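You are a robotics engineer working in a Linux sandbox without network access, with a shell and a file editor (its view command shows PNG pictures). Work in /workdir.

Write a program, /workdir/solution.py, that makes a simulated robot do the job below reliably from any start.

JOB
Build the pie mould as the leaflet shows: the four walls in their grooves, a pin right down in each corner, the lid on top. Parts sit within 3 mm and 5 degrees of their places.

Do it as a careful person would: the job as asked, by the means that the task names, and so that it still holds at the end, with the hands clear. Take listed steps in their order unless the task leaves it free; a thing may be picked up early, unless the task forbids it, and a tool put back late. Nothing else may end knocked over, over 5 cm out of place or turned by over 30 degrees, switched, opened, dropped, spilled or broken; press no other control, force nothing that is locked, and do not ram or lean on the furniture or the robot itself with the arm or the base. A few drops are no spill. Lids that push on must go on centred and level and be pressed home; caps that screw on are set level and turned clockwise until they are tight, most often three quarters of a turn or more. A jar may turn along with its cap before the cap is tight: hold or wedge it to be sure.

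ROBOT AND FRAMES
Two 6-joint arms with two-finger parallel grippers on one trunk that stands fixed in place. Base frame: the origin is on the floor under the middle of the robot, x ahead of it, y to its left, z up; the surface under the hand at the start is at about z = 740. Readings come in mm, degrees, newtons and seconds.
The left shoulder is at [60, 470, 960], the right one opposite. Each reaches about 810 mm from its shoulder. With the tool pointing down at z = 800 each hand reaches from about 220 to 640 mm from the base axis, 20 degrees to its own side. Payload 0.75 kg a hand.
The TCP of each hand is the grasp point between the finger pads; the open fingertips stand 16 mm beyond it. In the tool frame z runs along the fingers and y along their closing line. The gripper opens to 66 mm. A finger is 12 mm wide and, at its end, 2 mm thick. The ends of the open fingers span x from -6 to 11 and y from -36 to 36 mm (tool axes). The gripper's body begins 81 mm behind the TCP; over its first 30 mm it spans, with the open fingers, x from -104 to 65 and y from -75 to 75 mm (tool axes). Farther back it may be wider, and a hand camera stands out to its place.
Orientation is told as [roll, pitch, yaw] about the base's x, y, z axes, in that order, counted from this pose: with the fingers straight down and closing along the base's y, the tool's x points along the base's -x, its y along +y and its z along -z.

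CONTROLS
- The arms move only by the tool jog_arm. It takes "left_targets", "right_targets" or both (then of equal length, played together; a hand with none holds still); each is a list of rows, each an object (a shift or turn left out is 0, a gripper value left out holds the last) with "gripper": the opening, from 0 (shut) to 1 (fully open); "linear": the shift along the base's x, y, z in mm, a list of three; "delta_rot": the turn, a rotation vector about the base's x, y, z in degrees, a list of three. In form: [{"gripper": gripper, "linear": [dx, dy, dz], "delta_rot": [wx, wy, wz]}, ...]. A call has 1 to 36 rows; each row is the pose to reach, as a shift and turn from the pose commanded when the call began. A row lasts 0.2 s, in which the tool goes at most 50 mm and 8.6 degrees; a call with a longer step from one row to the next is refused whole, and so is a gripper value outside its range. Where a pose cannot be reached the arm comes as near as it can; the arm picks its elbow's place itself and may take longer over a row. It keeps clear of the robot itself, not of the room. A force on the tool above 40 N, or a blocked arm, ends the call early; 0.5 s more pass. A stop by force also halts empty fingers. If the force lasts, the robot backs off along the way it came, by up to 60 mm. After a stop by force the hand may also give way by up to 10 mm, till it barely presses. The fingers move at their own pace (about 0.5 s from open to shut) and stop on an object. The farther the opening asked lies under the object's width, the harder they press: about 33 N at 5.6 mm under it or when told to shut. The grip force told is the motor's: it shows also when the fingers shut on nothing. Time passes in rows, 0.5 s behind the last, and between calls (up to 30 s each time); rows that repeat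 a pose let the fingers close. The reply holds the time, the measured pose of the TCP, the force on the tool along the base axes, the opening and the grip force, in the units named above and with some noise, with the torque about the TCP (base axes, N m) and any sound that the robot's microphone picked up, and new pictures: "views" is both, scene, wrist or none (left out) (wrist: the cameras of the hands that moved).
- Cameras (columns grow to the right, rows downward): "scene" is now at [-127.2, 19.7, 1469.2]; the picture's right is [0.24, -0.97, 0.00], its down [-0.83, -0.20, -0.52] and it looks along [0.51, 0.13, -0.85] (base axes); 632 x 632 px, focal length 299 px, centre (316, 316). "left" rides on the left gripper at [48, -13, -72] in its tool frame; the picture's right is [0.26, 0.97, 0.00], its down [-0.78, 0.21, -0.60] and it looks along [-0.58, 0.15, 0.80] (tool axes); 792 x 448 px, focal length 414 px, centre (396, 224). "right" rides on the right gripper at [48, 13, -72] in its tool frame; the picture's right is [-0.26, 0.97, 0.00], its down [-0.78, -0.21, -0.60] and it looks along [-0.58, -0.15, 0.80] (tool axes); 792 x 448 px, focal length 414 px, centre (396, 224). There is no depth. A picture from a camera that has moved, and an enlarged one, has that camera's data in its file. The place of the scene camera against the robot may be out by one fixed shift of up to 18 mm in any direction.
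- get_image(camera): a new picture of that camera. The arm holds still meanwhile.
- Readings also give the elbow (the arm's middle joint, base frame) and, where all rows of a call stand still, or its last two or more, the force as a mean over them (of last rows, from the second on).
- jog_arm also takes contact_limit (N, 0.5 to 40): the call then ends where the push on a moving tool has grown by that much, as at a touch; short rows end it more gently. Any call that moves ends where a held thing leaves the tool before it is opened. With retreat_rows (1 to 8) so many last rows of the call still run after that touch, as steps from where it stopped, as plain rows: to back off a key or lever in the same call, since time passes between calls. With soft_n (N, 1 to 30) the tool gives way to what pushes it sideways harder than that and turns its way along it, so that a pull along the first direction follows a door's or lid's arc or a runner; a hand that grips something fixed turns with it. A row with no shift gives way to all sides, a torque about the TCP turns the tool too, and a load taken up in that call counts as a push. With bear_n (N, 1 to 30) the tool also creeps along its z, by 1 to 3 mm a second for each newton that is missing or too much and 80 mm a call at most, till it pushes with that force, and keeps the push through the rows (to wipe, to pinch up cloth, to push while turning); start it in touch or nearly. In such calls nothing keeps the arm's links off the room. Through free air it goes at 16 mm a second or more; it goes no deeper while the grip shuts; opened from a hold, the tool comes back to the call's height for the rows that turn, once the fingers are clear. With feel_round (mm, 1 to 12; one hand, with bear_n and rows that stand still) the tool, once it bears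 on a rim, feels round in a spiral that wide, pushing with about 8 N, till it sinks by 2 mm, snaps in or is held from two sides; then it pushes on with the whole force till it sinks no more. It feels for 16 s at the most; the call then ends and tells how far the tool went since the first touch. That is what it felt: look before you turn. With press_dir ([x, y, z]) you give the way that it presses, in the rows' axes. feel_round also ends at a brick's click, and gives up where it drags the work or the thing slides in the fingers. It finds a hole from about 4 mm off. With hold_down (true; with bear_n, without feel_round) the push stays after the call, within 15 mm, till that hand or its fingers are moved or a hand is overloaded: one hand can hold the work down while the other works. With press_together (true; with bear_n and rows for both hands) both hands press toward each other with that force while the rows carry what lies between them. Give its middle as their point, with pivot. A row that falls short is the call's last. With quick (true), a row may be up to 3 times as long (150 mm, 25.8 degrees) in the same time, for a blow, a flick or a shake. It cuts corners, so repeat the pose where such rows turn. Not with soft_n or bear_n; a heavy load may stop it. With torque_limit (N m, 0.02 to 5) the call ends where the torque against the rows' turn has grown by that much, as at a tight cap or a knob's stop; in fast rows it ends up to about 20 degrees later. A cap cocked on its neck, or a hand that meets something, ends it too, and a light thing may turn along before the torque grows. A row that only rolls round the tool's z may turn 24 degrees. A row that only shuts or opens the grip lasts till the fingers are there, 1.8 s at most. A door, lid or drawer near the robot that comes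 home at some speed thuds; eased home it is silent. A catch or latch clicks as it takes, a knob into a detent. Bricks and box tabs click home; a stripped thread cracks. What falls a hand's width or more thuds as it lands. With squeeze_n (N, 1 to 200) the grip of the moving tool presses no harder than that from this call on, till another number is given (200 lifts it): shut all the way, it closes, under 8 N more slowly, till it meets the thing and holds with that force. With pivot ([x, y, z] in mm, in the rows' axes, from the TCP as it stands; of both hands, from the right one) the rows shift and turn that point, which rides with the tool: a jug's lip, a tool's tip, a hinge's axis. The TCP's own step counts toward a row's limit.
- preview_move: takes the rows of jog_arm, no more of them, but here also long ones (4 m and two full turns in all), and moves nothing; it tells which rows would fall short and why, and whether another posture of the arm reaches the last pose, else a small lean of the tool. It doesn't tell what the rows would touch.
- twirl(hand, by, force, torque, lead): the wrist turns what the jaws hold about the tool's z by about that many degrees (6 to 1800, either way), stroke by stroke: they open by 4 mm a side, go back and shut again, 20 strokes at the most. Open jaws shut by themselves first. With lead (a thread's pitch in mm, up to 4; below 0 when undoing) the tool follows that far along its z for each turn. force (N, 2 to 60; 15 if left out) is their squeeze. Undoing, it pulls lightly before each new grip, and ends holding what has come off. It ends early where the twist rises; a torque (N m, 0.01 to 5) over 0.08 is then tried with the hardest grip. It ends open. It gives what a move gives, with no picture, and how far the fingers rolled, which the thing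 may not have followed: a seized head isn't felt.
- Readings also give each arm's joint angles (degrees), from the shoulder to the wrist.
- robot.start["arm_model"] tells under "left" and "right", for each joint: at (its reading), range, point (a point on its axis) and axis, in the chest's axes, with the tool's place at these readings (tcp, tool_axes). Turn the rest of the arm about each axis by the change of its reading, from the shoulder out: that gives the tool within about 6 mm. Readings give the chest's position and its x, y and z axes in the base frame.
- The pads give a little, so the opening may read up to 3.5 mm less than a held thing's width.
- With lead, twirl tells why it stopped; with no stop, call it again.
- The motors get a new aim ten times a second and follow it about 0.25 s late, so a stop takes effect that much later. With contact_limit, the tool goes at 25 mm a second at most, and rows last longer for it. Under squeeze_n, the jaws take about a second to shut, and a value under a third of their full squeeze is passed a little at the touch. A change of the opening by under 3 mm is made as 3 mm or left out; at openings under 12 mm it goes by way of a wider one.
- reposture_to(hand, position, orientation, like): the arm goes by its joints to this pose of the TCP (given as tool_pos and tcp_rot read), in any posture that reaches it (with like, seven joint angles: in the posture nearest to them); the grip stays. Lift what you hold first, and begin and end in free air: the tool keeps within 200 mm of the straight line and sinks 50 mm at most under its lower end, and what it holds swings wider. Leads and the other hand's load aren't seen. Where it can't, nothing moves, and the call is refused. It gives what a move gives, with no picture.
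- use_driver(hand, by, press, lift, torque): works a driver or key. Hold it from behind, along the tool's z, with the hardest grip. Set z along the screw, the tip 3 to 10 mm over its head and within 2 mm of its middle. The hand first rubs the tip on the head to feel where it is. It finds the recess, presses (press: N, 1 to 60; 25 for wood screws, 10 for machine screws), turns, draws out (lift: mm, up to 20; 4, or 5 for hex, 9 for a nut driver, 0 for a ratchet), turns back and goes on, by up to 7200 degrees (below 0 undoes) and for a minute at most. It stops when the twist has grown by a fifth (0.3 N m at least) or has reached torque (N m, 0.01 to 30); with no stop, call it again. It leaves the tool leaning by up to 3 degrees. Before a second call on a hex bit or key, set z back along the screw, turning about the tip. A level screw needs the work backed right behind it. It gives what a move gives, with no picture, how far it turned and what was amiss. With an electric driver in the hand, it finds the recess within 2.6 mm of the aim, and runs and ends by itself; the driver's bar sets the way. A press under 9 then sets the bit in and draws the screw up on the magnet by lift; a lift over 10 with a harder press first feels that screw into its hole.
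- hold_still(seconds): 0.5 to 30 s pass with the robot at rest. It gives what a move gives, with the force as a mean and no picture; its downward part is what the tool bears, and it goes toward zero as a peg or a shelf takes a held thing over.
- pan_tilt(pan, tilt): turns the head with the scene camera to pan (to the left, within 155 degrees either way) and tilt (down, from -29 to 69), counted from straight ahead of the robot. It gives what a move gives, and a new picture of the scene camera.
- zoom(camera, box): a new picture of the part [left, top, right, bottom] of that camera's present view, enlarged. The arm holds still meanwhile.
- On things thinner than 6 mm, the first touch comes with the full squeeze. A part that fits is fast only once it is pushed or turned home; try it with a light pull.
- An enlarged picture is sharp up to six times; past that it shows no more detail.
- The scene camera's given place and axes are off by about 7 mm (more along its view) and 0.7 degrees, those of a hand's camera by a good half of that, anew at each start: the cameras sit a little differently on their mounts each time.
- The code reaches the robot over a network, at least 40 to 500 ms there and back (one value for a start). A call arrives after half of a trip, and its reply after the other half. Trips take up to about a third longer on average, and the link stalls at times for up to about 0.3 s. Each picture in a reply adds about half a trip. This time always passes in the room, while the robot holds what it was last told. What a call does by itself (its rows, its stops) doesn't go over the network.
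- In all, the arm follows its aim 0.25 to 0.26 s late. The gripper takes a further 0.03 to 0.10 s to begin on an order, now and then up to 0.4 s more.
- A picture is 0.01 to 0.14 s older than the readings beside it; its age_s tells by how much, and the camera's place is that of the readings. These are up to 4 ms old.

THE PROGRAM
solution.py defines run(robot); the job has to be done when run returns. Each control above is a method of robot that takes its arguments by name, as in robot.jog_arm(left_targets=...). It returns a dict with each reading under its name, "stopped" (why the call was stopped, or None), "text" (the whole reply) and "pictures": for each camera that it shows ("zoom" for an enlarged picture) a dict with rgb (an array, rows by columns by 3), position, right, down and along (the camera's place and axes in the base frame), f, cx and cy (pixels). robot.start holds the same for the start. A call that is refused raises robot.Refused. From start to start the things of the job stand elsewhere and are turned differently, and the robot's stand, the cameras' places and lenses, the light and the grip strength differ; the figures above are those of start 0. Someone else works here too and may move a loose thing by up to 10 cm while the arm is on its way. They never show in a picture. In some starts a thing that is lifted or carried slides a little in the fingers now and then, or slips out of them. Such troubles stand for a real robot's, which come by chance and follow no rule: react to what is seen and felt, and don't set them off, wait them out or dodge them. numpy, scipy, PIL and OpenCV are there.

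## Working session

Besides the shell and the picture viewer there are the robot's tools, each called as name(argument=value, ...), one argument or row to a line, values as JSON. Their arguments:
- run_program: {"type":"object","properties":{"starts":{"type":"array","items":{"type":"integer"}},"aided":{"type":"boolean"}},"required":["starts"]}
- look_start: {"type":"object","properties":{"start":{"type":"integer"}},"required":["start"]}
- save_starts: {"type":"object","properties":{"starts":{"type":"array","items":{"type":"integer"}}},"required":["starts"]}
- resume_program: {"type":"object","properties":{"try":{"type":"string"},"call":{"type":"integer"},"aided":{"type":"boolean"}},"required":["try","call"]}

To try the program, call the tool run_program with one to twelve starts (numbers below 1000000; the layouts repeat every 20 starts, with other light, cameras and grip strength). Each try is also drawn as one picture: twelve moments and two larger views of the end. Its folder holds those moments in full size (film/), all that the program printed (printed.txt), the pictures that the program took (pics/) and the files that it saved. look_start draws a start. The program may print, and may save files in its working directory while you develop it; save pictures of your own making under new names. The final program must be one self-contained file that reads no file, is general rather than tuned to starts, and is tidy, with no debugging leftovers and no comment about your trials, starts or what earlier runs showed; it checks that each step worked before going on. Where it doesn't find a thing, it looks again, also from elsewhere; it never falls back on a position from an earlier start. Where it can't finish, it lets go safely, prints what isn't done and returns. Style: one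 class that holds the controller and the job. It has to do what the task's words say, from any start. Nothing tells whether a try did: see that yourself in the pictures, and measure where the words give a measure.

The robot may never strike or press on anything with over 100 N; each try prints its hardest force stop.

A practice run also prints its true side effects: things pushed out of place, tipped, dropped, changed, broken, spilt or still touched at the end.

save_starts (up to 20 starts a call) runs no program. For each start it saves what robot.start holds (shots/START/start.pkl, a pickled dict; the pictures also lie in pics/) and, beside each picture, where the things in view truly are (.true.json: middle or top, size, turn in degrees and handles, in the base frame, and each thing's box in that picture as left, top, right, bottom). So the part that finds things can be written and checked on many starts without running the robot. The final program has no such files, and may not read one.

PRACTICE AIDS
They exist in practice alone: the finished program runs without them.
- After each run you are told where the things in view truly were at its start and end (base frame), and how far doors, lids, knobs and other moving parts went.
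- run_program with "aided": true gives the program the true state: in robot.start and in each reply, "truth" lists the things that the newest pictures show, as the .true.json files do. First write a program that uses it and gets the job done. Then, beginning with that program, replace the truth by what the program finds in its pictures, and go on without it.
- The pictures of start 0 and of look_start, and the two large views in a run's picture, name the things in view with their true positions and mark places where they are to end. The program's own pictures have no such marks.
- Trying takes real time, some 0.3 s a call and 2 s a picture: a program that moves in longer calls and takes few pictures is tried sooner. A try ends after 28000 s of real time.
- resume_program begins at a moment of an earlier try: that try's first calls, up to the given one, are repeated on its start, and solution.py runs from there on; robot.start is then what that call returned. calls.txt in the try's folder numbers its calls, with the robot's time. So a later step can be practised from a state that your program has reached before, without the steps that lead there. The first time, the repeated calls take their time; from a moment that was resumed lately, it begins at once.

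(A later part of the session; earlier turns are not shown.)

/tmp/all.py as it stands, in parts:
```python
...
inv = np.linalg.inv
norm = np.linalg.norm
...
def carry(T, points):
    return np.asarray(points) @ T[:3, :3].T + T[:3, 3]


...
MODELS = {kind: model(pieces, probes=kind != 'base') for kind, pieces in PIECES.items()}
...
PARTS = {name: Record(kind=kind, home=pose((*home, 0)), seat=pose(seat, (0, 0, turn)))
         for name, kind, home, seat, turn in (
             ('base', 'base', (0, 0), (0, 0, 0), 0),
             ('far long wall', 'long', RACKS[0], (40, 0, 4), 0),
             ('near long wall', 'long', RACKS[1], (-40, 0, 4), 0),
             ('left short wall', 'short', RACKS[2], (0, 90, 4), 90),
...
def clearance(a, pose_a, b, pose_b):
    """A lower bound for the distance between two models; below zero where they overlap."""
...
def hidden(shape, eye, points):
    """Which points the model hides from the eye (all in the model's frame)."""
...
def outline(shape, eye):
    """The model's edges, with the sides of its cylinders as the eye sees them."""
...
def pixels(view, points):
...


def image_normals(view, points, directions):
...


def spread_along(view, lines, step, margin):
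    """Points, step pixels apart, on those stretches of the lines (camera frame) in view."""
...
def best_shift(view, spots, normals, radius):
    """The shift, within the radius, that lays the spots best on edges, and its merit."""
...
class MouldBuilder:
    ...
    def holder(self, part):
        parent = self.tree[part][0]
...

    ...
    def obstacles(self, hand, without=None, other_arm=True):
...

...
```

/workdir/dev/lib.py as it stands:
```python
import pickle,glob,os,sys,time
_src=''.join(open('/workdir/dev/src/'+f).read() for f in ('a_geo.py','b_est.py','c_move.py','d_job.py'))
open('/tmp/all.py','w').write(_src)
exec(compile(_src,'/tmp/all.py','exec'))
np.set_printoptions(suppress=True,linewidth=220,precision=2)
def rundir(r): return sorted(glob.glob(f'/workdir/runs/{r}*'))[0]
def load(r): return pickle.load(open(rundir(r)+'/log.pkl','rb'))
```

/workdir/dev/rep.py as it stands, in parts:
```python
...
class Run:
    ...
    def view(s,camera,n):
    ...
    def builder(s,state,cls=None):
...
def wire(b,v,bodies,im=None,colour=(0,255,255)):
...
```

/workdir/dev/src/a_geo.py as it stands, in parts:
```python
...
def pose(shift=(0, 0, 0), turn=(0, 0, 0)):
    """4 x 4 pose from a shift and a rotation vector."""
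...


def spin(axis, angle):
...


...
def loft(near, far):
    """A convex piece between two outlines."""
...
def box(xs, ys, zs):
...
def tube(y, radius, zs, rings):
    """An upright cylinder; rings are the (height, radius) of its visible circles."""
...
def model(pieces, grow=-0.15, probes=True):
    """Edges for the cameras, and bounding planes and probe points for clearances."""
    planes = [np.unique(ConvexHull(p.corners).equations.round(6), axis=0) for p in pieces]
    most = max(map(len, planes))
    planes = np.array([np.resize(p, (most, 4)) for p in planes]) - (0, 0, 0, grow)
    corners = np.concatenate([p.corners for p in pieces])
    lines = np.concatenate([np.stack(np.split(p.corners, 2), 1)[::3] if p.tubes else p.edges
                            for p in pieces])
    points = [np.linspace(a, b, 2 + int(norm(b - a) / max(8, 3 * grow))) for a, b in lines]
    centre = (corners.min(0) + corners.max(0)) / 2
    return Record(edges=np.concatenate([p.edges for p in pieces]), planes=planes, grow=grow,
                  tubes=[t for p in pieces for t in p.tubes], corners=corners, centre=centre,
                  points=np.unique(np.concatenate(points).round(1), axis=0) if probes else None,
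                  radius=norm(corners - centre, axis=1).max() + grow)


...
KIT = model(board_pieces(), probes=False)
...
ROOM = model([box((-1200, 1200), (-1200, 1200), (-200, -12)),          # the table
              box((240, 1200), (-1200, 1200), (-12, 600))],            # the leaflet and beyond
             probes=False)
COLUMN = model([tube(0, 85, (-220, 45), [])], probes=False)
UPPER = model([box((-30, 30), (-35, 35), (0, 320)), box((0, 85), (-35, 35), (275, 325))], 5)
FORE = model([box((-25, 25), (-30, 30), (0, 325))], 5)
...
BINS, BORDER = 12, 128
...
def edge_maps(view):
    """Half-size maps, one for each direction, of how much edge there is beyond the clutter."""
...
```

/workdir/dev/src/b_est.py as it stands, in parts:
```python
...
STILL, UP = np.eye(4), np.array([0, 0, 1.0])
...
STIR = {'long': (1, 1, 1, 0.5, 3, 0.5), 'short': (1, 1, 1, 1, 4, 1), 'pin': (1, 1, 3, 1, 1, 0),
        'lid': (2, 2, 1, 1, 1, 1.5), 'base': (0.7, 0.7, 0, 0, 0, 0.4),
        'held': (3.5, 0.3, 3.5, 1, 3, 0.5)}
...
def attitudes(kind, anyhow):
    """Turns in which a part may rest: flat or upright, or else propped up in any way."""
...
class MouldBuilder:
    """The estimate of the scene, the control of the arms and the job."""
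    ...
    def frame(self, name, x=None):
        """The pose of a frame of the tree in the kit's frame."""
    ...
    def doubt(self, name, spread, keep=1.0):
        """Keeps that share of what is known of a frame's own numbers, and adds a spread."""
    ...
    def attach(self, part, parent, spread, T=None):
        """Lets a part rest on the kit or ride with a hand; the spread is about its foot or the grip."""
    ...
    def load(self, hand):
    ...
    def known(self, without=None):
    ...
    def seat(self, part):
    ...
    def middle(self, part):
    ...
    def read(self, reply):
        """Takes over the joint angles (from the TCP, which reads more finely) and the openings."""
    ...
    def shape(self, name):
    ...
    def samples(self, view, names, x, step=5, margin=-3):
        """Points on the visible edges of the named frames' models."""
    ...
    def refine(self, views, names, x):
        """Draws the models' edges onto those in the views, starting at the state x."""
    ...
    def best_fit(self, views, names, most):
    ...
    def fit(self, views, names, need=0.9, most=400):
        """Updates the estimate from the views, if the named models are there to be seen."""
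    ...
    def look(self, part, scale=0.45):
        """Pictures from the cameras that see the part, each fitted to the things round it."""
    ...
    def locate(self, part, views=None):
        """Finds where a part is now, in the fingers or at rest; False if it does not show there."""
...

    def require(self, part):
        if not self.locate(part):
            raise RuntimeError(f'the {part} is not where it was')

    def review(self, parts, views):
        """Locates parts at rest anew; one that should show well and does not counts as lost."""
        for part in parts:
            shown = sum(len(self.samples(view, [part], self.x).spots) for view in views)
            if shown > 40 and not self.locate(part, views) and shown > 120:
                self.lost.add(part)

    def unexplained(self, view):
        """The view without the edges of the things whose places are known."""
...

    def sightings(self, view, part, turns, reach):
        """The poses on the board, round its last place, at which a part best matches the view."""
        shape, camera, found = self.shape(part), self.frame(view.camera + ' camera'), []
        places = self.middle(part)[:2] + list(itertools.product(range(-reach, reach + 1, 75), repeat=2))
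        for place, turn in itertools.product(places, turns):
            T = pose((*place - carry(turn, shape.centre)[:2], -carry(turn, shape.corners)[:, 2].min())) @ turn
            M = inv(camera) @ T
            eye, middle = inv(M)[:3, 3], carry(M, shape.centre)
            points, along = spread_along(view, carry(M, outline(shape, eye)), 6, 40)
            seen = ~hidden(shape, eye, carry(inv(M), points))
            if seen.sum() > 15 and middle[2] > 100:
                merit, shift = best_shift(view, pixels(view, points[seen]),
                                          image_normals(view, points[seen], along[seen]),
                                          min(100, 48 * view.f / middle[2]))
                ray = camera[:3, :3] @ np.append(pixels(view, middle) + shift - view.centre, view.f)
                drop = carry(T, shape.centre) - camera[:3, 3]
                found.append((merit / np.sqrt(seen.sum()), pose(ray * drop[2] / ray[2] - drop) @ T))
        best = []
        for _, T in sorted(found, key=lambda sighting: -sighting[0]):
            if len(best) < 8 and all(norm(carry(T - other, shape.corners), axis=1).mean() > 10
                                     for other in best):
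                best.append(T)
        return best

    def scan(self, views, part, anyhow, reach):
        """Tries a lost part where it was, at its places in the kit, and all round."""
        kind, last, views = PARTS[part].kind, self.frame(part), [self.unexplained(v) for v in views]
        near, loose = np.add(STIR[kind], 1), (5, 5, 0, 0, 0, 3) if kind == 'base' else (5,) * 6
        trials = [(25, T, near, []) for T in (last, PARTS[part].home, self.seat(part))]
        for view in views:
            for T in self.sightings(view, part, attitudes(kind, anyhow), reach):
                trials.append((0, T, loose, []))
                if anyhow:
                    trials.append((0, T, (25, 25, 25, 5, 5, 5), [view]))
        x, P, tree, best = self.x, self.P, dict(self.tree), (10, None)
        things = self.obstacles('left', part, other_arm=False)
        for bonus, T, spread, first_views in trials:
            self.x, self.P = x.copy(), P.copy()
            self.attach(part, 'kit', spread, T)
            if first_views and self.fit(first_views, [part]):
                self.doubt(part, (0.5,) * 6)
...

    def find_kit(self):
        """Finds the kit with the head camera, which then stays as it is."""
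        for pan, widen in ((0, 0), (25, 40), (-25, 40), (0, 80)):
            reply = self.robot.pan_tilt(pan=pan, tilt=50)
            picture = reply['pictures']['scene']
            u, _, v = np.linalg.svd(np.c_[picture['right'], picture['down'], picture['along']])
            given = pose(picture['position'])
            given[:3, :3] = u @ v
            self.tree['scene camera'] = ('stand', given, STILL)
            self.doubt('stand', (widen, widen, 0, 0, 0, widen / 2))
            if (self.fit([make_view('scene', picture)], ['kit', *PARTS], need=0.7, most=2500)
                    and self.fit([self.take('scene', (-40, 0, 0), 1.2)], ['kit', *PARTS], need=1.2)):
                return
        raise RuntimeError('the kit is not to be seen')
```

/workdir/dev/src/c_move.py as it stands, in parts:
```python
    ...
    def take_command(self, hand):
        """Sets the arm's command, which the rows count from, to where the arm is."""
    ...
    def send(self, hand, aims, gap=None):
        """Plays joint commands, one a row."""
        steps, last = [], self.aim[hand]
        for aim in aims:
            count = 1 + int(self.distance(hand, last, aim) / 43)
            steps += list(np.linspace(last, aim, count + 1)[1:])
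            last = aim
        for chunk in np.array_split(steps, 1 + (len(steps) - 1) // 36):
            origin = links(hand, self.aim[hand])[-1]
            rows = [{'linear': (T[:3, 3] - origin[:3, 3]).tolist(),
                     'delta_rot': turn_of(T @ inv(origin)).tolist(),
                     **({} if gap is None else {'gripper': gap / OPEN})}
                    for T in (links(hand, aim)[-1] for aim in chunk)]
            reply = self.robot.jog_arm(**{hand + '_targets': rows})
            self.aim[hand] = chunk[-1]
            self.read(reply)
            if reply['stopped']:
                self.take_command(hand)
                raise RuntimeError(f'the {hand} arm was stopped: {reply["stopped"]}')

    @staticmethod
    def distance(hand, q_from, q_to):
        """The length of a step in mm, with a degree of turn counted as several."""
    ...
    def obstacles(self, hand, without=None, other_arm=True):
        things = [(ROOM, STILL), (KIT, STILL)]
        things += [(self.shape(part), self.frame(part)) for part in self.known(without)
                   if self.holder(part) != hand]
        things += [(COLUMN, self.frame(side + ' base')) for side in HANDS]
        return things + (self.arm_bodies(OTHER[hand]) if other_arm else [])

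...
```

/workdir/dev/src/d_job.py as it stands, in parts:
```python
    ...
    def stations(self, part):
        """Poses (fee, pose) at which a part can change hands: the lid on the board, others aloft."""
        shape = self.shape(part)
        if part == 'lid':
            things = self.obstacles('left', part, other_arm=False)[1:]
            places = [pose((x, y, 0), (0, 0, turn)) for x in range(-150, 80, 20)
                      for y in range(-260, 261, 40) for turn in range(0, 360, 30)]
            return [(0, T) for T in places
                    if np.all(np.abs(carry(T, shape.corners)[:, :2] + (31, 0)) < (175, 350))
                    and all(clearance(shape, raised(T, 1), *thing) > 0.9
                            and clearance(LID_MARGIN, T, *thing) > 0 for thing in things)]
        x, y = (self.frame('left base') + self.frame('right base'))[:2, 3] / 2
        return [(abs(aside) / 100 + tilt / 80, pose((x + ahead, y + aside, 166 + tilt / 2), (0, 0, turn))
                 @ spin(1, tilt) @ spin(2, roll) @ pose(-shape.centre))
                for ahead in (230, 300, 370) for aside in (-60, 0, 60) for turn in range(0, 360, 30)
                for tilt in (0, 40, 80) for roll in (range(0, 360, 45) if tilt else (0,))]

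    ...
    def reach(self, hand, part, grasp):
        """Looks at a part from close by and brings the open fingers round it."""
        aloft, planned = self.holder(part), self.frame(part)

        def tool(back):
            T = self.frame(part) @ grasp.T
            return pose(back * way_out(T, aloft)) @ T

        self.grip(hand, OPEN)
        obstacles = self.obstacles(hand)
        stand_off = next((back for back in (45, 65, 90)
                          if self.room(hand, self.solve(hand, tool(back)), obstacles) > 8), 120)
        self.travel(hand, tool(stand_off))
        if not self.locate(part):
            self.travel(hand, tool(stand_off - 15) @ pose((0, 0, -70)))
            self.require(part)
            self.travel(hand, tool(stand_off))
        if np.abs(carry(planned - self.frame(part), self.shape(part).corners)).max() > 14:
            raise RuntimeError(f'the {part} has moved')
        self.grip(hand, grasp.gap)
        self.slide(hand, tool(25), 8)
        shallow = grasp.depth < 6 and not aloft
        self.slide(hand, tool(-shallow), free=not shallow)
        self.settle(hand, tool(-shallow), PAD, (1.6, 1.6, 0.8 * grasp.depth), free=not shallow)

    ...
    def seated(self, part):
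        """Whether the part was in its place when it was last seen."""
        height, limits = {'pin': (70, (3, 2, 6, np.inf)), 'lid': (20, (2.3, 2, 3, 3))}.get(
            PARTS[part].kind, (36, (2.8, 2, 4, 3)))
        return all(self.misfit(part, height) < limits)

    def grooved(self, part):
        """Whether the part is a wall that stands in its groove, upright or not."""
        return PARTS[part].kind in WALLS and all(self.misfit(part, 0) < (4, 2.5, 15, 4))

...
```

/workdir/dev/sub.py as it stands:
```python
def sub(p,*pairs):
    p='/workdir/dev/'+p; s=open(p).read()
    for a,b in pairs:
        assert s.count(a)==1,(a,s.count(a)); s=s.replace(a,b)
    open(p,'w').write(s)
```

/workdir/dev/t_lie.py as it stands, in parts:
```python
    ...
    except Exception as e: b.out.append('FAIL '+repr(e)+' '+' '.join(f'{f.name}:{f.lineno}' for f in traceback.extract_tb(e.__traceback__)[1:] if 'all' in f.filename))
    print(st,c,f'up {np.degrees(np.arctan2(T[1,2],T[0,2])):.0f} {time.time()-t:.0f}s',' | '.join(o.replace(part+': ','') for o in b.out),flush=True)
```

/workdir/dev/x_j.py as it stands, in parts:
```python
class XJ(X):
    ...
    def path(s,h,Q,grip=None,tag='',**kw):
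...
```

View /tmp/m.png

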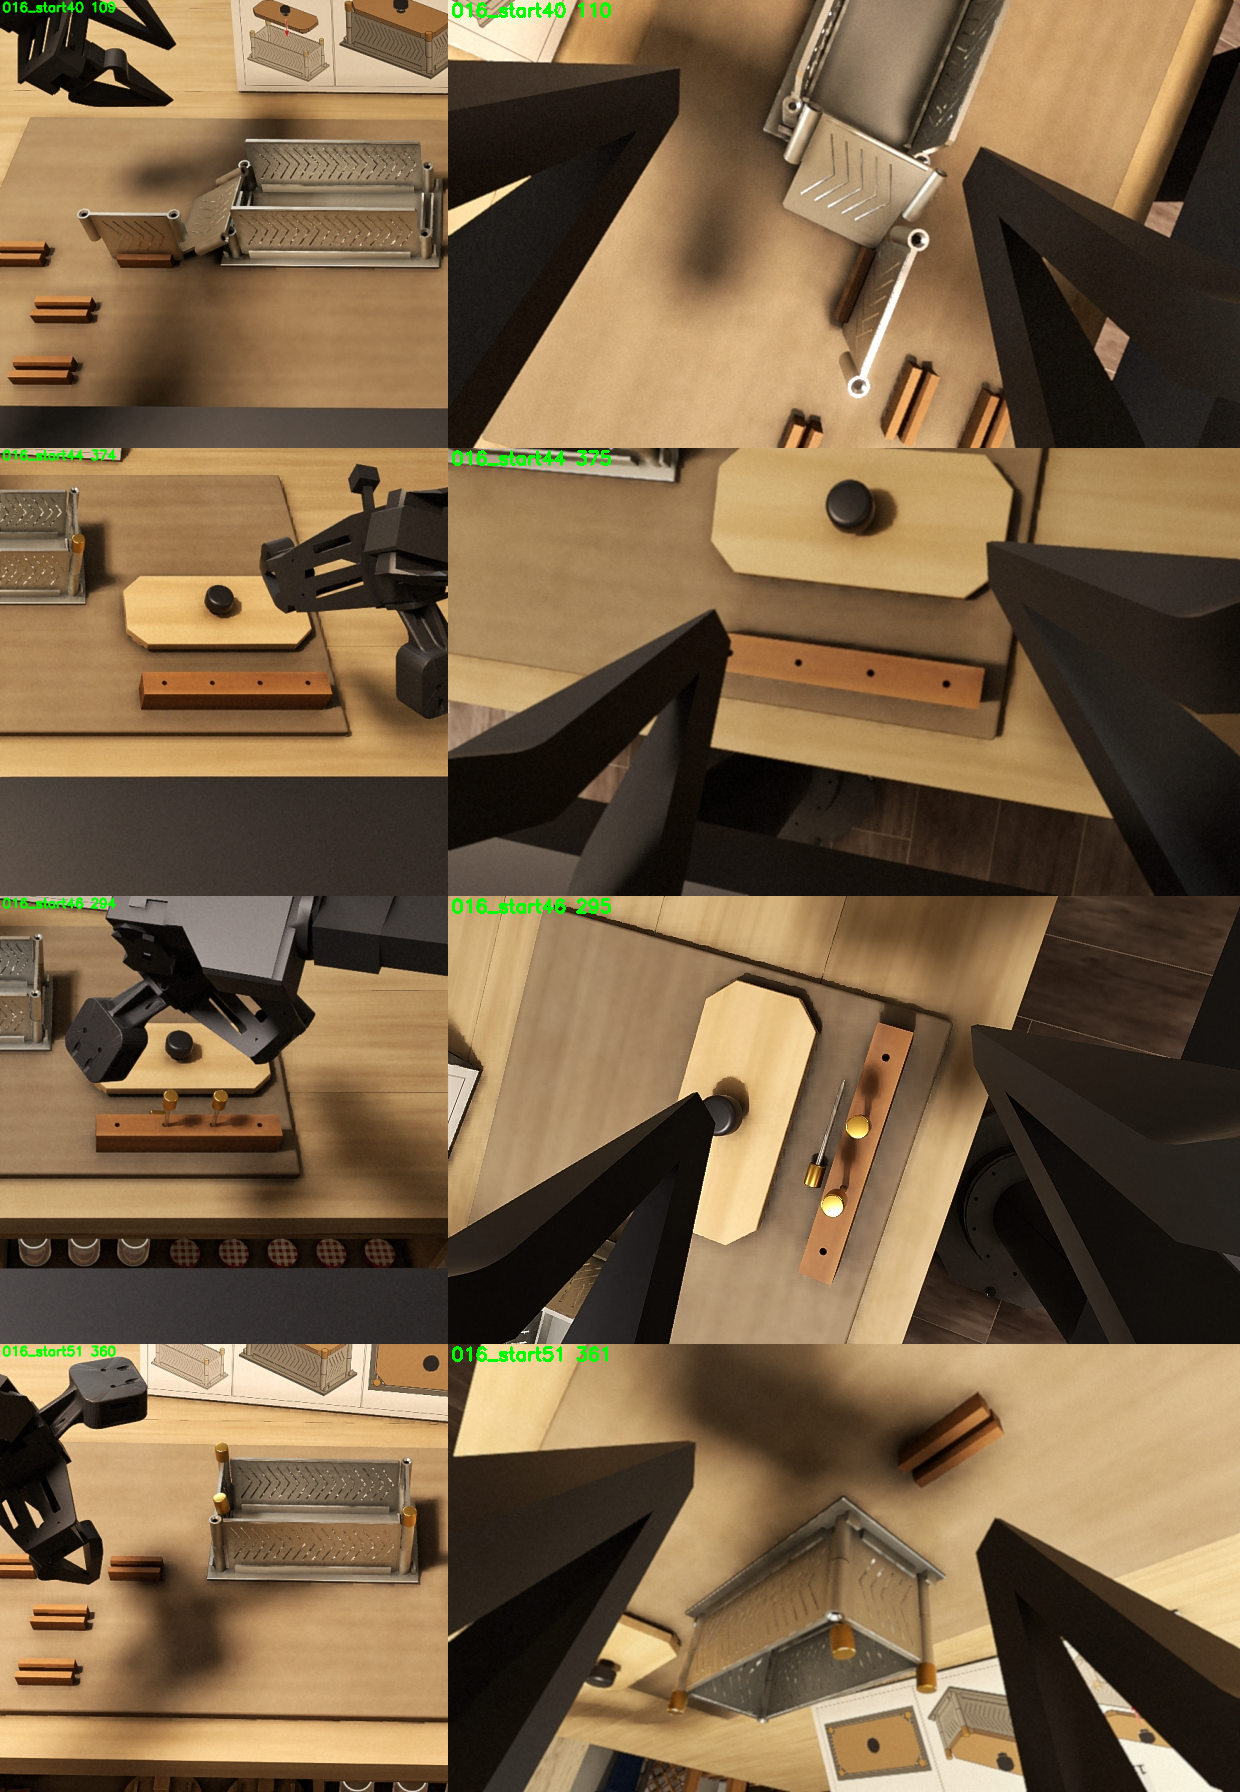

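```bash
cd /workdir/dev; python3 - <<'EOF'
from sub import sub
sub('src/a_geo.py',
("""COLUMN = model([tube(0, 85, (-220, 45), [])], probes=False)
""","""DECK = model([box((-400, 168), (-700, 700), (600, 830))], probes=False)
COLUMN = model([tube(0, 85, (-110, 45), []), tube(0, 135, (-220, -110), [])], probes=False)
"""))
sub('src/c_move.py',
("""        steps, last = [], self.aim[hand]
        for aim in aims:
            count = 1 + int(self.distance(hand, last, aim) / 43)
            steps += list(np.linspace(last, aim, count + 1)[1:])
            last = aim
        for chunk in np.array_split(steps, 1 + (len(steps) - 1) // 36):
""","""        steps = [self.aim[hand]]
        for aim in aims:
            while self.distance(hand, steps[-1], aim) > 43:
                steps.append(next(q for q in np.linspace(aim, steps[-1], 200)
                                  if self.distance(hand, steps[-1], q) < 30))
            steps.append(aim)
        for chunk in np.array_split(steps[1:], 1 + (len(steps) - 2) // 36):
"""),
("""            if reply['stopped']:
                self.take_command(hand)
                raise RuntimeError(f'the {hand} arm was stopped: {reply["stopped"]}')
""","""            if reply['stopped'] or 'out of reach' in reply['text']:
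                self.take_command(hand)
                raise RuntimeError(f'the {hand} arm fell short: {reply["stopped"] or "out of reach"}')
"""),
("""        things = [(ROOM, STILL), (KIT, STILL)]
""","""        things = [(ROOM, STILL), (KIT, STILL), (DECK, self.frame('stand'))]
"""))
sub('src/b_est.py',
('''        """Locates parts at rest anew; one that should show well and does not counts as lost."""
        for part in parts:
            shown = sum(len(self.samples(view, [part], self.x).spots) for view in views)
            if shown > 40 and not self.locate(part, views) and shown > 120:
                self.lost.add(part)
''','''        """Locates anew those parts that should show well and do not; failing that, they are lost."""
        for part in parts:
            match = self.refine(views, [part], self.x)
            if match.count > 120 and match.quality < 1.3 and not self.locate(part, views):
                self.lost.add(part)
'''))
sub('src/d_job.py',
("""            raise RuntimeError(f'the {part} has moved')
""","""            raise RuntimeError(f'the {part} has moved')
        if self.seated(part):
            raise RuntimeError(f'the {part} is in its place after all')
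"""),
("(36, (2.8, 2, 4, 3))","(36, (2.8, 3, 4, 3))"),
("(4, 2.5, 15, 4)","(4, 4, 15, 4)"),
("""        return [(abs(aside) / 100 + tilt / 80, pose((x + ahead, y + aside, 166 + tilt / 2), (0, 0, turn))
                 @ spin(1, tilt) @ spin(2, roll) @ pose(-shape.centre))
                for ahead in (230, 300, 370) for aside in (-60, 0, 60) for turn in range(0, 360, 30)
""","""        return [(abs(aside) / 100 + tilt / 80 + max(0, -110 - x - ahead) / 15,
                 pose((x + ahead, y + aside, 166 + tilt / 2), (0, 0, turn))
                 @ spin(1, tilt) @ spin(2, roll) @ pose(-shape.centre))
                for ahead in (230, 300, 370, 430) for aside in (-60, 0, 60) for turn in range(0, 360, 30)
"""))
EOF
cat > t_rev.py <<'EOF'
from rep import *
# match quality of unmoved parts at each review
for d in sorted(glob.glob('/workdir/runs/016_*')):
    r=os.path.basename(d)
    if r[-2:] not in ('43','49','57'): continue
    R=Run(r); F=R.L['fits']; out=[]
    for i,f in enumerate(F):
        if f['names']==['base']:
            b,views,_=R.fit(i)
            out.append(' '.join(f'{(m:=b.refine(views,[p],b.x)).quality:.2f}/{m.count}' for p in b.known() if p=='base' or b.grooved(p)))
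    print(r); print('\n'.join(out))
EOF
OMP_NUM_THREADS=1 python3 t_rev.py
```

```text
016_start43
1.72/2908 1.62/751
1.67/1865 1.61/461 1.63/656
1.50/269 1.58/102 1.68/136
1.65/1907 1.64/588 1.62/514 1.53/419
1.75/1136 1.61/220 1.28/178 0.97/23 1.48/504
1.68/1606 1.55/482 1.70/515 1.45/289 1.54/396
1.72/1348 1.49/361 1.57/522 1.39/362 1.38/318
1.68/1638 1.55/353 1.52/554 1.44/306 0.91/326
1.71/1128 0.96/122 1.34/302 1.17/24 0.99/476
1.62/802 0.87/23 1.29/222 1.28/32 1.32/255
016_start49
1.72/386
1.69/2624 1.60/594
1.61/1675 1.51/498 1.52/546
1.62/1729 1.62/536 1.62/441
1.66/1737 1.54/571 1.59/453 1.33/260
1.66/967 1.52/220 1.44/358 0.87/369 1.22/182
1.63/1684 1.39/491 1.58/549 1.30/335 1.42/460
1.68/166 1.34/61 1.46/78 0.00/0 1.62/111
1.71/781 1.62/295 1.14/125 1.61/88 1.50/363
1.74/153 1.41/93 1.83/45 0.00/0 1.37/116
1.72/891 1.57/263 1.61/271 1.36/139 1.57/315
1.68/1737 1.55/561 1.45/484 1.37/371 1.40/318
1.71/717 1.07/30 1.13/192 1.24/175 1.15/32
016_start57
1.68/2483 1.63/593
1.72/1503 1.53/399 1.53/491
1.58/146 1.14/61 1.56/69
1.67/1667 1.57/566 1.56/441 1.46/281
1.78/497 1.70/244 1.18/84 0.00/0 1.58/277
1.66/1606 1.59/488 1.07/460 1.38/242 1.60/322
1.64/1021 1.41/241 1.44/221 0.91/171
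1.75/1133 1.55/216 1.38/126 1.55/169
```

```bash
cd /workdir/dev; python3 - <<'EOF'
from sub import sub
sub('src/b_est.py',
('''    def require(self, part):
        if not self.locate(part):
            raise RuntimeError(f'the {part} is not where it was')
''','''    def require(self, part):
        views = self.look(part)
        self.review(['base'], views)
        if 'base' in self.lost or not self.locate(part, views):
            raise RuntimeError(f'the {part} or the base is not where it was')
'''))
EOF
cat > mkcases.py <<'EOF'
"""collects the search pictures of runs with their truth -> cases.pkl"""
from rep import *
import re
NAMES={'long': 'long mould wall', 'short': 'short mould wall', 'pin': 'corner pin', 'lid': 'wooden mould lid','base':'mould base'}
cases=[]
for d in sorted(sum((glob.glob(f'/workdir/runs/{p}_*') for p in sys.argv[1:]),[])):
    r=os.path.basename(d); L=load(r); F=L['fits']; log={e['n']:e for e in L['log']}; count={}
    for i,f in enumerate(F[:-1]):
        st=f['state']
        if st['lost'] and f['names'][0]=='kit' and f['views'][0][0]=='scene' and F[i+1]['names'][0]=='kit' and F[i+1]['views'][0][1]==f['views'][0][1]+1 and log[f['views'][0][1]+1]['name']=='get_image':
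            part=sorted(st['lost'])[0]; key=part; count[key]=count.get(key,0)+1
            if count[key]>4: continue
            b=MouldBuilder.__new__(MouldBuilder); vars(b).update(st)
            things={}
            for n in (f['views'][0][1],f['views'][0][1]+1):
                t=log[n]['reply']['truth']; t=t['things'] if isinstance(t,dict) else t
                for x in t: things[(x['name'],tuple(np.round(np.array(x['centre'])/5)))]=x
            for e in L['log']:
                t=e['reply'].get('truth') or []; t=t['things'] if isinstance(t,dict) else t
                base=[x for x in t if x['name']=='mould base']
                if base: origin=np.r_[base[0]['centre'][:2],752]; break
            kind=PARTS[part].kind
            same=[x for x in things.values() if x['name']==NAMES[kind] and all(norm(x['centre']-origin-b.middle(p))>9 for p in b.known() if PARTS[p].kind==kind)]
            truth=(same[0]['centre']-origin,same[0]['tilt']) if same else None
            cases.append(dict(run=r,i=i,part=part,truth=truth,k=count[key])); print(r,i,part,count[key],'last',b.middle(part),'true',truth)
pickle.dump(cases,open('cases.pkl','wb'))
EOF
OMP_NUM_THREADS=1 python3 mkcases.py 016
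```

```text
016_start40 61 left short wall 1 last [ -1.85 108.45 137.61] true (array([-10., 117.,  23.]), 52)
016_start40 63 left short wall 2 last [ -1.85 108.45 137.61] true (array([-10., 117.,  23.]), 52)
016_start40 81 left short wall 3 last [ -1.85 108.45 137.61] true (array([-10., 117.,  23.]), 52)
016_start40 83 left short wall 4 last [ -1.85 108.45 137.61] true (array([-10., 117.,  23.]), 52)
016_start42 97 right short wall 1 last [-211.57  -62.78  130.75] true (array([-113.,   -3., -747.]), 90)
016_start42 99 right short wall 2 last [-211.57  -62.78  130.75] true (array([-113.,   -3., -747.]), 90)
016_start42 117 right short wall 3 last [-211.57  -62.78  130.75] true (array([-113.,   -3., -747.]), 90)
016_start42 119 right short wall 4 last [-211.57  -62.78  130.75] true (array([-113.,   -3., -747.]), 90)
016_start43 63 left short wall 1 last [ -9.54 225.12 135.97] true (array([ 11., 139.,  11.]), 82)
016_start44 67 left short wall 1 last [  1.45 126.16 138.08] true (array([ 11., 124.,  12.]), 79)
016_start44 69 left short wall 2 last [  1.45 126.16 138.08] true (array([ 11., 124.,  12.]), 79)
016_start44 236 far right pin 1 last [-135.26 -235.65  105.09] true (array([-335., -389., -747.]), 86)
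016_start44 238 far right pin 2 last [-135.26 -235.65  105.09] true (array([-335., -389., -747.]), 86)
016_start44 256 far right pin 3 last [-135.26 -235.65  105.09] true (array([-335., -389., -747.]), 86)
016_start44 261 far right pin 4 last [-55.7    7.48   5.4 ] true (array([-335., -389., -747.]), 86)
016_start46 22 far long wall 1 last [-108.7   215.78  165.96] true (array([-87., 217.,  15.]), 90)
016_start46 176 near right pin 1 last [-139.54 -278.13   99.34] true (array([-140., -244.,    5.]), 86)
016_start46 185 near right pin 2 last [-139.52 -243.77    3.15] true (array([-140., -244.,    5.]), 86)
016_start46 194 near right pin 3 last [-139.35 -243.91    2.51] true (array([-140., -244.,    5.]), 86)
016_start46 213 near right pin 4 last [  48.77 -343.67    5.34] true (array([-140., -244.,    5.]), 86)
016_start48 41 near long wall 1 last [-153.16  220.06  102.99] true (array([-150.,  209.,   36.]), 0)
016_start48 165 near right pin 1 last [-113.92 -233.59  164.77] true (array([-140., -268.,    5.]), 86)
016_start48 258 lid 1 last [ -60.4  -264.79  150.39] true (array([ -58., -265.,   21.]), 0)
016_start48 260 lid 2 last [ -60.4  -264.79  150.39] true (array([ -58., -265.,   21.]), 0)
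016_start48 278 lid 3 last [ -60.4  -264.79  150.39] true (array([ -58., -265.,   21.]), 0)
016_start48 280 lid 4 last [ -60.4  -264.79  150.39] true (array([ -58., -265.,   21.]), 0)
016_start49 22 far long wall 1 last [-100.3   232.93  170.32] true (array([-100.,  248.,   50.]), 0)
016_start49 179 near right pin 1 last [-100.89 -253.04  109.1 ] true (array([-132., -133.,    5.]), 86)
016_start49 223 near left pin 1 last [-165.92 -215.69   40.32] true (array([-166., -216.,   40.]), 2)
016_start50 41 near long wall 1 last [-29.82  11.39 139.85] true (array([-68.,   3.,  11.]), 105)
016_start51 42 near long wall 1 last [-54.3   91.37 145.67] true (array([-99.,  91.,   5.]), 90)
016_start51 206 near left pin 1 last [-36.89  87.98 168.68] true (array([-32.,  79.,  53.]), 11)
016_start51 208 near left pin 2 last [-36.89  87.98 168.68] true (array([-32.,  79.,  53.]), 11)
016_start51 229 near left pin 3 last [-53.94 -27.84   3.4 ] true (array([-32.,  79.,  53.]), 11)
016_start51 234 near left pin 4 last [-53.34 -26.12   2.74] true (array([-32.,  79.,  53.]), 11)
016_start52 63 left short wall 1 last [ -5.8  208.05  95.21] true (array([ -6., 179.,   9.]), 77)
016_start52 65 left short wall 2 last [ -5.8  208.05  95.21] true (array([ -6., 179.,   9.]), 77)
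016_start52 83 left short wall 3 last [ -5.8  208.05  95.21] true (array([ -6., 179.,   9.]), 77)
016_start52 85 left short wall 4 last [ -5.8  208.05  95.21] true (array([ -6., 179.,   9.]), 77)
016_start52 311 lid 1 last [ -2.72 -97.99 141.21] true (array([   8., -181.,   53.]), 24)
016_start52 313 lid 2 last [ -2.72 -97.99 141.21] true (array([   8., -181.,   53.]), 24)
016_start57 63 left short wall 1 last [-31.25 288.15 160.65] true (array([-68., 384.,  -2.]), 97)
016_start57 164 near long wall 1 last [-98.91  -0.65  37.88] true (array([-100.,    0.,   36.]), 0)
016_start57 174 near long wall 2 last [-99.92  -0.49  36.57] true (array([-101.,    0.,   36.]), 0)
```

```bash
cd /workdir/dev; cat > t_col.py <<'EOF'
from rep import *
rows=[]
for r in ('016_start43','016_start44','016_start46','016_start48','016_start49','016_start51','016_start52'):
    R=Run(r); F=R.L['fits']; out={}
    for i,f in enumerate(F[:-1]):
        if f['names'][0].endswith('pin') and f['good'] and not f['state']['lost'] and i%2==0:
            b=R.builder(F[i+1]['state']); part=f['names'][0]
            if b.holder(part): continue
            for cam,n in f['views']:
                v=R.view(cam,n); C=inv(b.frame(cam+' camera'))
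                if len(b.samples(v,[part],b.x).spots)<15: continue
                for name,pt in (('head',carry(b.frame(part),(0,0,73))),('board',(-100,-110,0)),('lid',carry(b.frame('lid'),(0,55,17))),('block',(-165,-282,30))):
                    u=pixels(v,carry(C,pt)).astype(int)
                    if (u>4).all() and (u<v.size-5).all():
                        c=v.rgb[u[1]-4:u[1]+5,u[0]-4:u[0]+5].reshape(-1,3).mean(0)+1
                        if c.sum()>150: out.setdefault(name,[]).append((np.log(c[1]/c[2]),np.log(c[0]/c[1])))
    print(r,' | '.join(f'{k} gb {np.percentile(np.array(v)[:,0],[10,50,90])} rg {np.median(np.array(v)[:,1]):.2f}' for k,v in out.items()))
EOF
OMP_NUM_THREADS=1 python3 t_col.py
```

```text
016_start43 
016_start44 head gb [0.2  0.39 1.27] rg 0.22 | board gb [0.39 0.41 0.48] rg 0.26 | lid gb [0.44 0.46 0.57] rg 0.20 | block gb [0.72 0.72 0.72] rg 0.54
016_start46 head gb [0.22 0.82 1.05] rg 0.25 | board gb [0.26 0.29 0.3 ] rg 0.21 | lid gb [0.29 0.35 0.4 ] rg 0.16 | block gb [0.58 0.64 0.67] rg 0.54
016_start48 head gb [0.29 0.9  1.3 ] rg 0.36 | board gb [0.34 0.37 0.39] rg 0.25 | lid gb [0.32 0.36 0.4 ] rg 0.15 | block gb [0.61 0.66 0.71] rg 0.54
016_start49 head gb [0.33 0.62 0.88] rg 0.25 | board gb [0.31 0.31 0.31] rg 0.23 | lid gb [0.32 0.36 0.4 ] rg 0.18 | block gb [0.67 0.67 0.67] rg 0.58
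016_start51 head gb [0.21 0.41 1.23] rg 0.27 | board gb [0.3  0.31 0.37] rg 0.18 | lid gb [0.08 0.4  0.4 ] rg 0.18 | block gb [0.57 0.7  0.78] rg 0.54
016_start52 head gb [0.34 0.7  1.09] rg 0.23 | board gb [0.25 0.38 0.42] rg 0.23 | lid gb [0.14 0.41 0.41] rg 0.16 | block gb [0.68 0.68 0.68] rg 0.53
```

```bash
cd /workdir/dev; python3 - <<'EOF'
s=open('src/b_est.py').read()
a=s.index("    def sightings(self"); b=s.index("    def find_kit(self")
new='''    def sightings(self, view, part, turns, reach):
        """The poses round its last place at which a part's outline best matches the view."""
        shape, camera = self.shape(part), self.frame(view.camera + ' camera')

        def match(T, radius):
            M = inv(camera) @ T
            eye, middle = inv(M)[:3, 3], carry(M, shape.centre)
            points, along = spread_along(view, carry(M, outline(shape, eye)), 6, radius)
            seen = ~hidden(shape, eye, carry(inv(M), points))
            if seen.sum() < 15 or middle[2] < 100:
                return 0, T
            merit, shift = best_shift(view, pixels(view, points[seen]),
                                      image_normals(view, points[seen], along[seen]),
                                      min(120, radius * view.f / middle[2]))
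            ray = camera[:3, :3] @ np.append(pixels(view, middle) + shift - view.centre, view.f)
            drop = carry(T, shape.centre) - camera[:3, 3]
            return merit / np.sqrt(seen.sum()), pose(ray * drop[2] / ray[2] - drop) @ T

        def varied(T, degrees):
            middle = carry(T, shape.centre)
            ray = (middle - camera[:3, 3]) / norm(middle - camera[:3, 3])
            return pose(middle + ray * self.random.normal(0, 2.5 * degrees),
                        self.random.normal(0, degrees, 3)) @ pose(-middle) @ T

        def distinct(matches, count):
            best, ends = [], []
            for merit, T in sorted(matches, key=lambda match: -match[0]):
                here = carry(T, [shape.centre, shape.centre + 30 * UP])
                if len(best) < count and all(norm(here - other) > 12 for other in ends):
                    best.append((merit, T))
                    ends.append(here)
            return best

        places = self.middle(part)[:2] + list(itertools.product(range(-reach, reach + 1, 110), repeat=2))
        matches = [match(pose((*place - carry(turn, shape.centre)[:2], -carry(turn, shape.corners)[:, 2].min()))
                         @ turn, 65) for place in places for turn in turns]
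        for count, degrees in ((80, 7), (40, 5), (20, 3)):
            matches = distinct(matches, count)
            matches += [match(varied(T, degrees), 10) for _, T in matches for _ in range(20)]
        return [T for _, T in distinct(matches, 6)]

    def scan(self, views, part, anyhow, reach):
        """Tries a lost part where it was, at its places in the kit, and all round."""
        kind, last, views = PARTS[part].kind, self.frame(part), [self.unexplained(v) for v in views]
        trials = [(25, T, np.add(STIR[kind], 1), []) for T in (last, PARTS[part].home, self.seat(part))]
        trials += [(0, T, (15, 15, 15, 4, 4, 4), [view])
                   for view in views for T in self.sightings(view, part, attitudes(kind, anyhow), reach)]
        x, P, tree, best = self.x, self.P, dict(self.tree), (10, None)
        things = self.obstacles('left', part, other_arm=False)
        for bonus, T, spread, first_views in trials:
            self.x, self.P = x.copy(), P.copy()
            self.attach(part, 'kit', spread, T)
            if first_views:
                first = self.refine(first_views, [part], self.x)
                if first.quality < 1:
                    continue
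                self.x, self.P = first.x, first.P
                self.doubt(part, (0.5,) * 6)
            result = self.best_fit(views, [part], 150)
            if result.quality > 1.15 and result.count >= 20:
                T = self.frame(part, result.x)
                gap = 0 if kind == 'base' else min(clearance(MODELS[kind], T, *thing) for thing in things)
                touching = gap < 4 and (bonus > 0 or gap > -4)
                repeats = sum(norm((T - earlier)[:3, 3]) < 8 for earlier in self.sighted)
                score = touching * (bonus + (result.quality - 1) * result.count) / (1 + repeats / 2)
                self.debug.append((round(score), bonus, round(result.quality, 2), result.count, round(gap), carry(T, self.shape(part).centre)))
                best = max(best, (score, T), key=lambda trial: trial[0])
        self.x, self.P, self.tree = x, P, tree
        if best[1] is not None:
            self.lost.discard(part)
            self.sighted.append(best[1])
            self.attach(part, 'kit', STIR['base'] if kind == 'base' else (1,) * 6, best[1])
            self.fit(views, [part])

'''
open('src/b_est.py','w').write(s[:a]+new+s[b:])
EOF
cat > t_cases.py <<'EOF'
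from rep import *
cases=[c for c in pickle.load(open('cases.pkl','rb')) if c['k']<=2]
k,m=int(sys.argv[1]),int(sys.argv[2]); sel=sys.argv[3:] 
cases=[c for c in cases if not sel or any(s in c['run']+':'+c['part'] for s in sel)]
R=None
for c in cases[k::m]:
    if R is None or os.path.basename(R.dir)!=c['run']: R=Run(c['run'])
    b,v2,f=R.fit(c['i']+1); b.fit(v2,f['names']); views=[R.view(*R.L['fits'][c['i']]['views'][0])]+v2
    b.debug=[]; b.sighted=[]; part=c['part']; t=time.time()
    b.scan(views,part,True,110)
    err=norm(b.middle(part)-c['truth'][0])
    print(c['run'],c['k'],part,c['truth'],'LOST' if part in b.lost else ('ok' if err<5 else 'WRONG')+f' {err:.1f}',f'{time.time()-t:.0f}s',[(*d[:5],round(norm(d[5]-c['truth'][0]))) for d in sorted(b.debug,key=lambda d:-d[0])[:4]].__repr__().replace('np.float64',''),flush=True)
EOF
export OMP_NUM_THREADS=1
(timeout 570 python3 t_cases.py 0 2 > /tmp/p1.txt 2>&1 & timeout 570 python3 t_cases.py 1 2 > /tmp/p2.txt 2>&1; wait); cat /tmp/p1.txt /tmp/p2.txt | sort | sed 's/array//'
```

```text
016_start40 1 left short wall (([-10., 117.,  23.]), 52) LOST 73s [(0, 0, (1.23), 153, -17, 260)]
016_start40 2 left short wall (([-10., 117.,  23.]), 52) LOST 76s [(0, 0, (1.19), 178, 26, 230)]
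016_start42 1 right short wall (([-113.,   -3., -747.]), 90) LOST 70s [(0, 0, (1.15), 230, 31, 846)]
016_start42 2 right short wall (([-113.,   -3., -747.]), 90) LOST 76s []
016_start43 1 left short wall (([ 11., 139.,  11.]), 82) ok 0.2 74s [(145, 0, (1.59), 247, 0, 0), (141, 0, (1.57), 250, 1, 0), (85, 0, (1.38), 225, -2, 12), (84, 0, (1.33), 252, -4, 0)]
016_start44 1 far right pin (([-335., -389., -747.]), 86) LOST 8s []
016_start44 1 left short wall (([ 11., 124.,  12.]), 79) LOST 71s [(0, 0, (1.34), 107, 12, 203)]
016_start44 2 far right pin (([-335., -389., -747.]), 86) LOST 8s [(0, 0, (1.92), 35, 10, 846)]
016_start44 2 left short wall (([ 11., 124.,  12.]), 79) LOST 82s []
016_start46 1 far long wall (([-87., 217.,  15.]), 90) LOST 108s [(0, 0, (1.16), 369, 10, 239)]
016_start46 1 near right pin (([-140., -244.,    5.]), 86) ok 2.6 7s [(31, 0, (1.56), 55, -3, 3), (0, 0, (1.52), 36, -4, 8), (0, 0, (1.47), 39, -4, 9)]
016_start46 2 near right pin (([-140., -244.,    5.]), 86) ok 2.3 9s [(52, 25, (1.49), 56, -3, 2), (12, 0, (1.33), 38, -4, 6), (0, 0, (1.41), 55, 29, 216), (0, 0, (1.3), 61, 34, 212)]
016_start48 1 lid (([ -58., -265.,   21.]), 0) ok 1.8 39s [(242, 0, (1.5), 487, 2, 4), (241, 0, (1.49), 487, 2, 4), (0, 0, (1.91), 441, 7, 2), (0, 0, (1.91), 441, 7, 2)]
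016_start48 1 near long wall (([-150.,  209.,   36.]), 0) LOST 128s []
016_start48 1 near right pin (([-140., -268.,    5.]), 86) ok 0.8 8s [(28, 0, (1.36), 78, 0, 1), (24, 0, (1.28), 86, 1, 5)]
016_start48 2 lid (([ -58., -265.,   21.]), 0) ok 1.7 44s [(197, 0, (1.4), 490, 2, 4), (0, 0, (1.9), 444, 7, 2), (0, 0, (1.89), 445, 7, 2), (0, 0, (1.89), 445, 7, 2)]
016_start49 1 near right pin (([-132., -133.,    5.]), 86) ok 1.2 8s [(41, 0, (1.42), 99, -2, 1), (40, 0, (1.41), 99, -2, 1), (36, 0, (1.43), 82, -3, 3), (21, 0, (1.22), 95, -2, 7)]
016_start50 1 near long wall (([-68.,   3.,  11.]), 105) ok 1.0 121s [(245, 0, (1.47), 521, 0, 1), (138, 0, (1.26), 521, 0, 2), (75, 0, (1.29), 260, 2, 208), (0, 0, (1.3), 488, -4, 1)]
016_start51 1 near left pin (([-32.,  79.,  53.]), 11) WRONG 267.2 8s [(16, 0, (1.36), 45, 1, 267), (0, 0, (1.36), 43, 20, 216), (0, 0, (1.25), 49, 16, 245), (0, 0, (1.31), 47, 35, 212)]
```

```bash
cd /workdir/dev; python3 - <<'EOF'
from sub import sub
sub('src/a_geo.py',
("""    lines = np.concatenate([np.stack(np.split(p.corners, 2), 1)[::3] if p.tubes else p.edges
                            for p in pieces])
""","""    lines = np.concatenate([np.stack(np.split(p.corners, 2), 1)[::3] if p.tubes
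                            else loft(*np.split(p.corners, 2)).edges for p in pieces])
"""))
EOF
cat > t_dbg.py <<'EOF'
from rep import *
cases=pickle.load(open('cases.pkl','rb')); out=[]
for key in (('016_start44','left short wall'),('016_start46','far long wall')):
    c=[c for c in cases if (c['run'],c['part'])==key][0]; R=Run(c['run'])
    b,v2,f=R.fit(c['i']+1); b.fit(v2,f['names']); views=[R.view(*R.L['fits'][c['i']]['views'][0])]+v2
    part=c['part']; row=[]
    for v in views:
        u=b.unexplained(v); S=b.sightings(u,part,attitudes(PARTS[part].kind,False),110)
        im=wire(b,v,[(b.shape(part),T) for T in S]); m=edge_maps(u)[:,BORDER:-BORDER,BORDER:-BORDER].max(0)
        m=cv2.resize(np.clip(m*500,0,255).astype(np.uint8),im.shape[1::-1])
        row+=[cv2.resize(x,(x.shape[1]*300//x.shape[0],300),interpolation=cv2.INTER_AREA) for x in (im,np.dstack([m]*3))]
    out.append(np.hstack(row))
cv2.imwrite('/tmp/m.png',np.vstack(out)[...,::-1])
EOF
OMP_NUM_THREADS=1 python3 t_dbg.py
```

```text
(no output)
```

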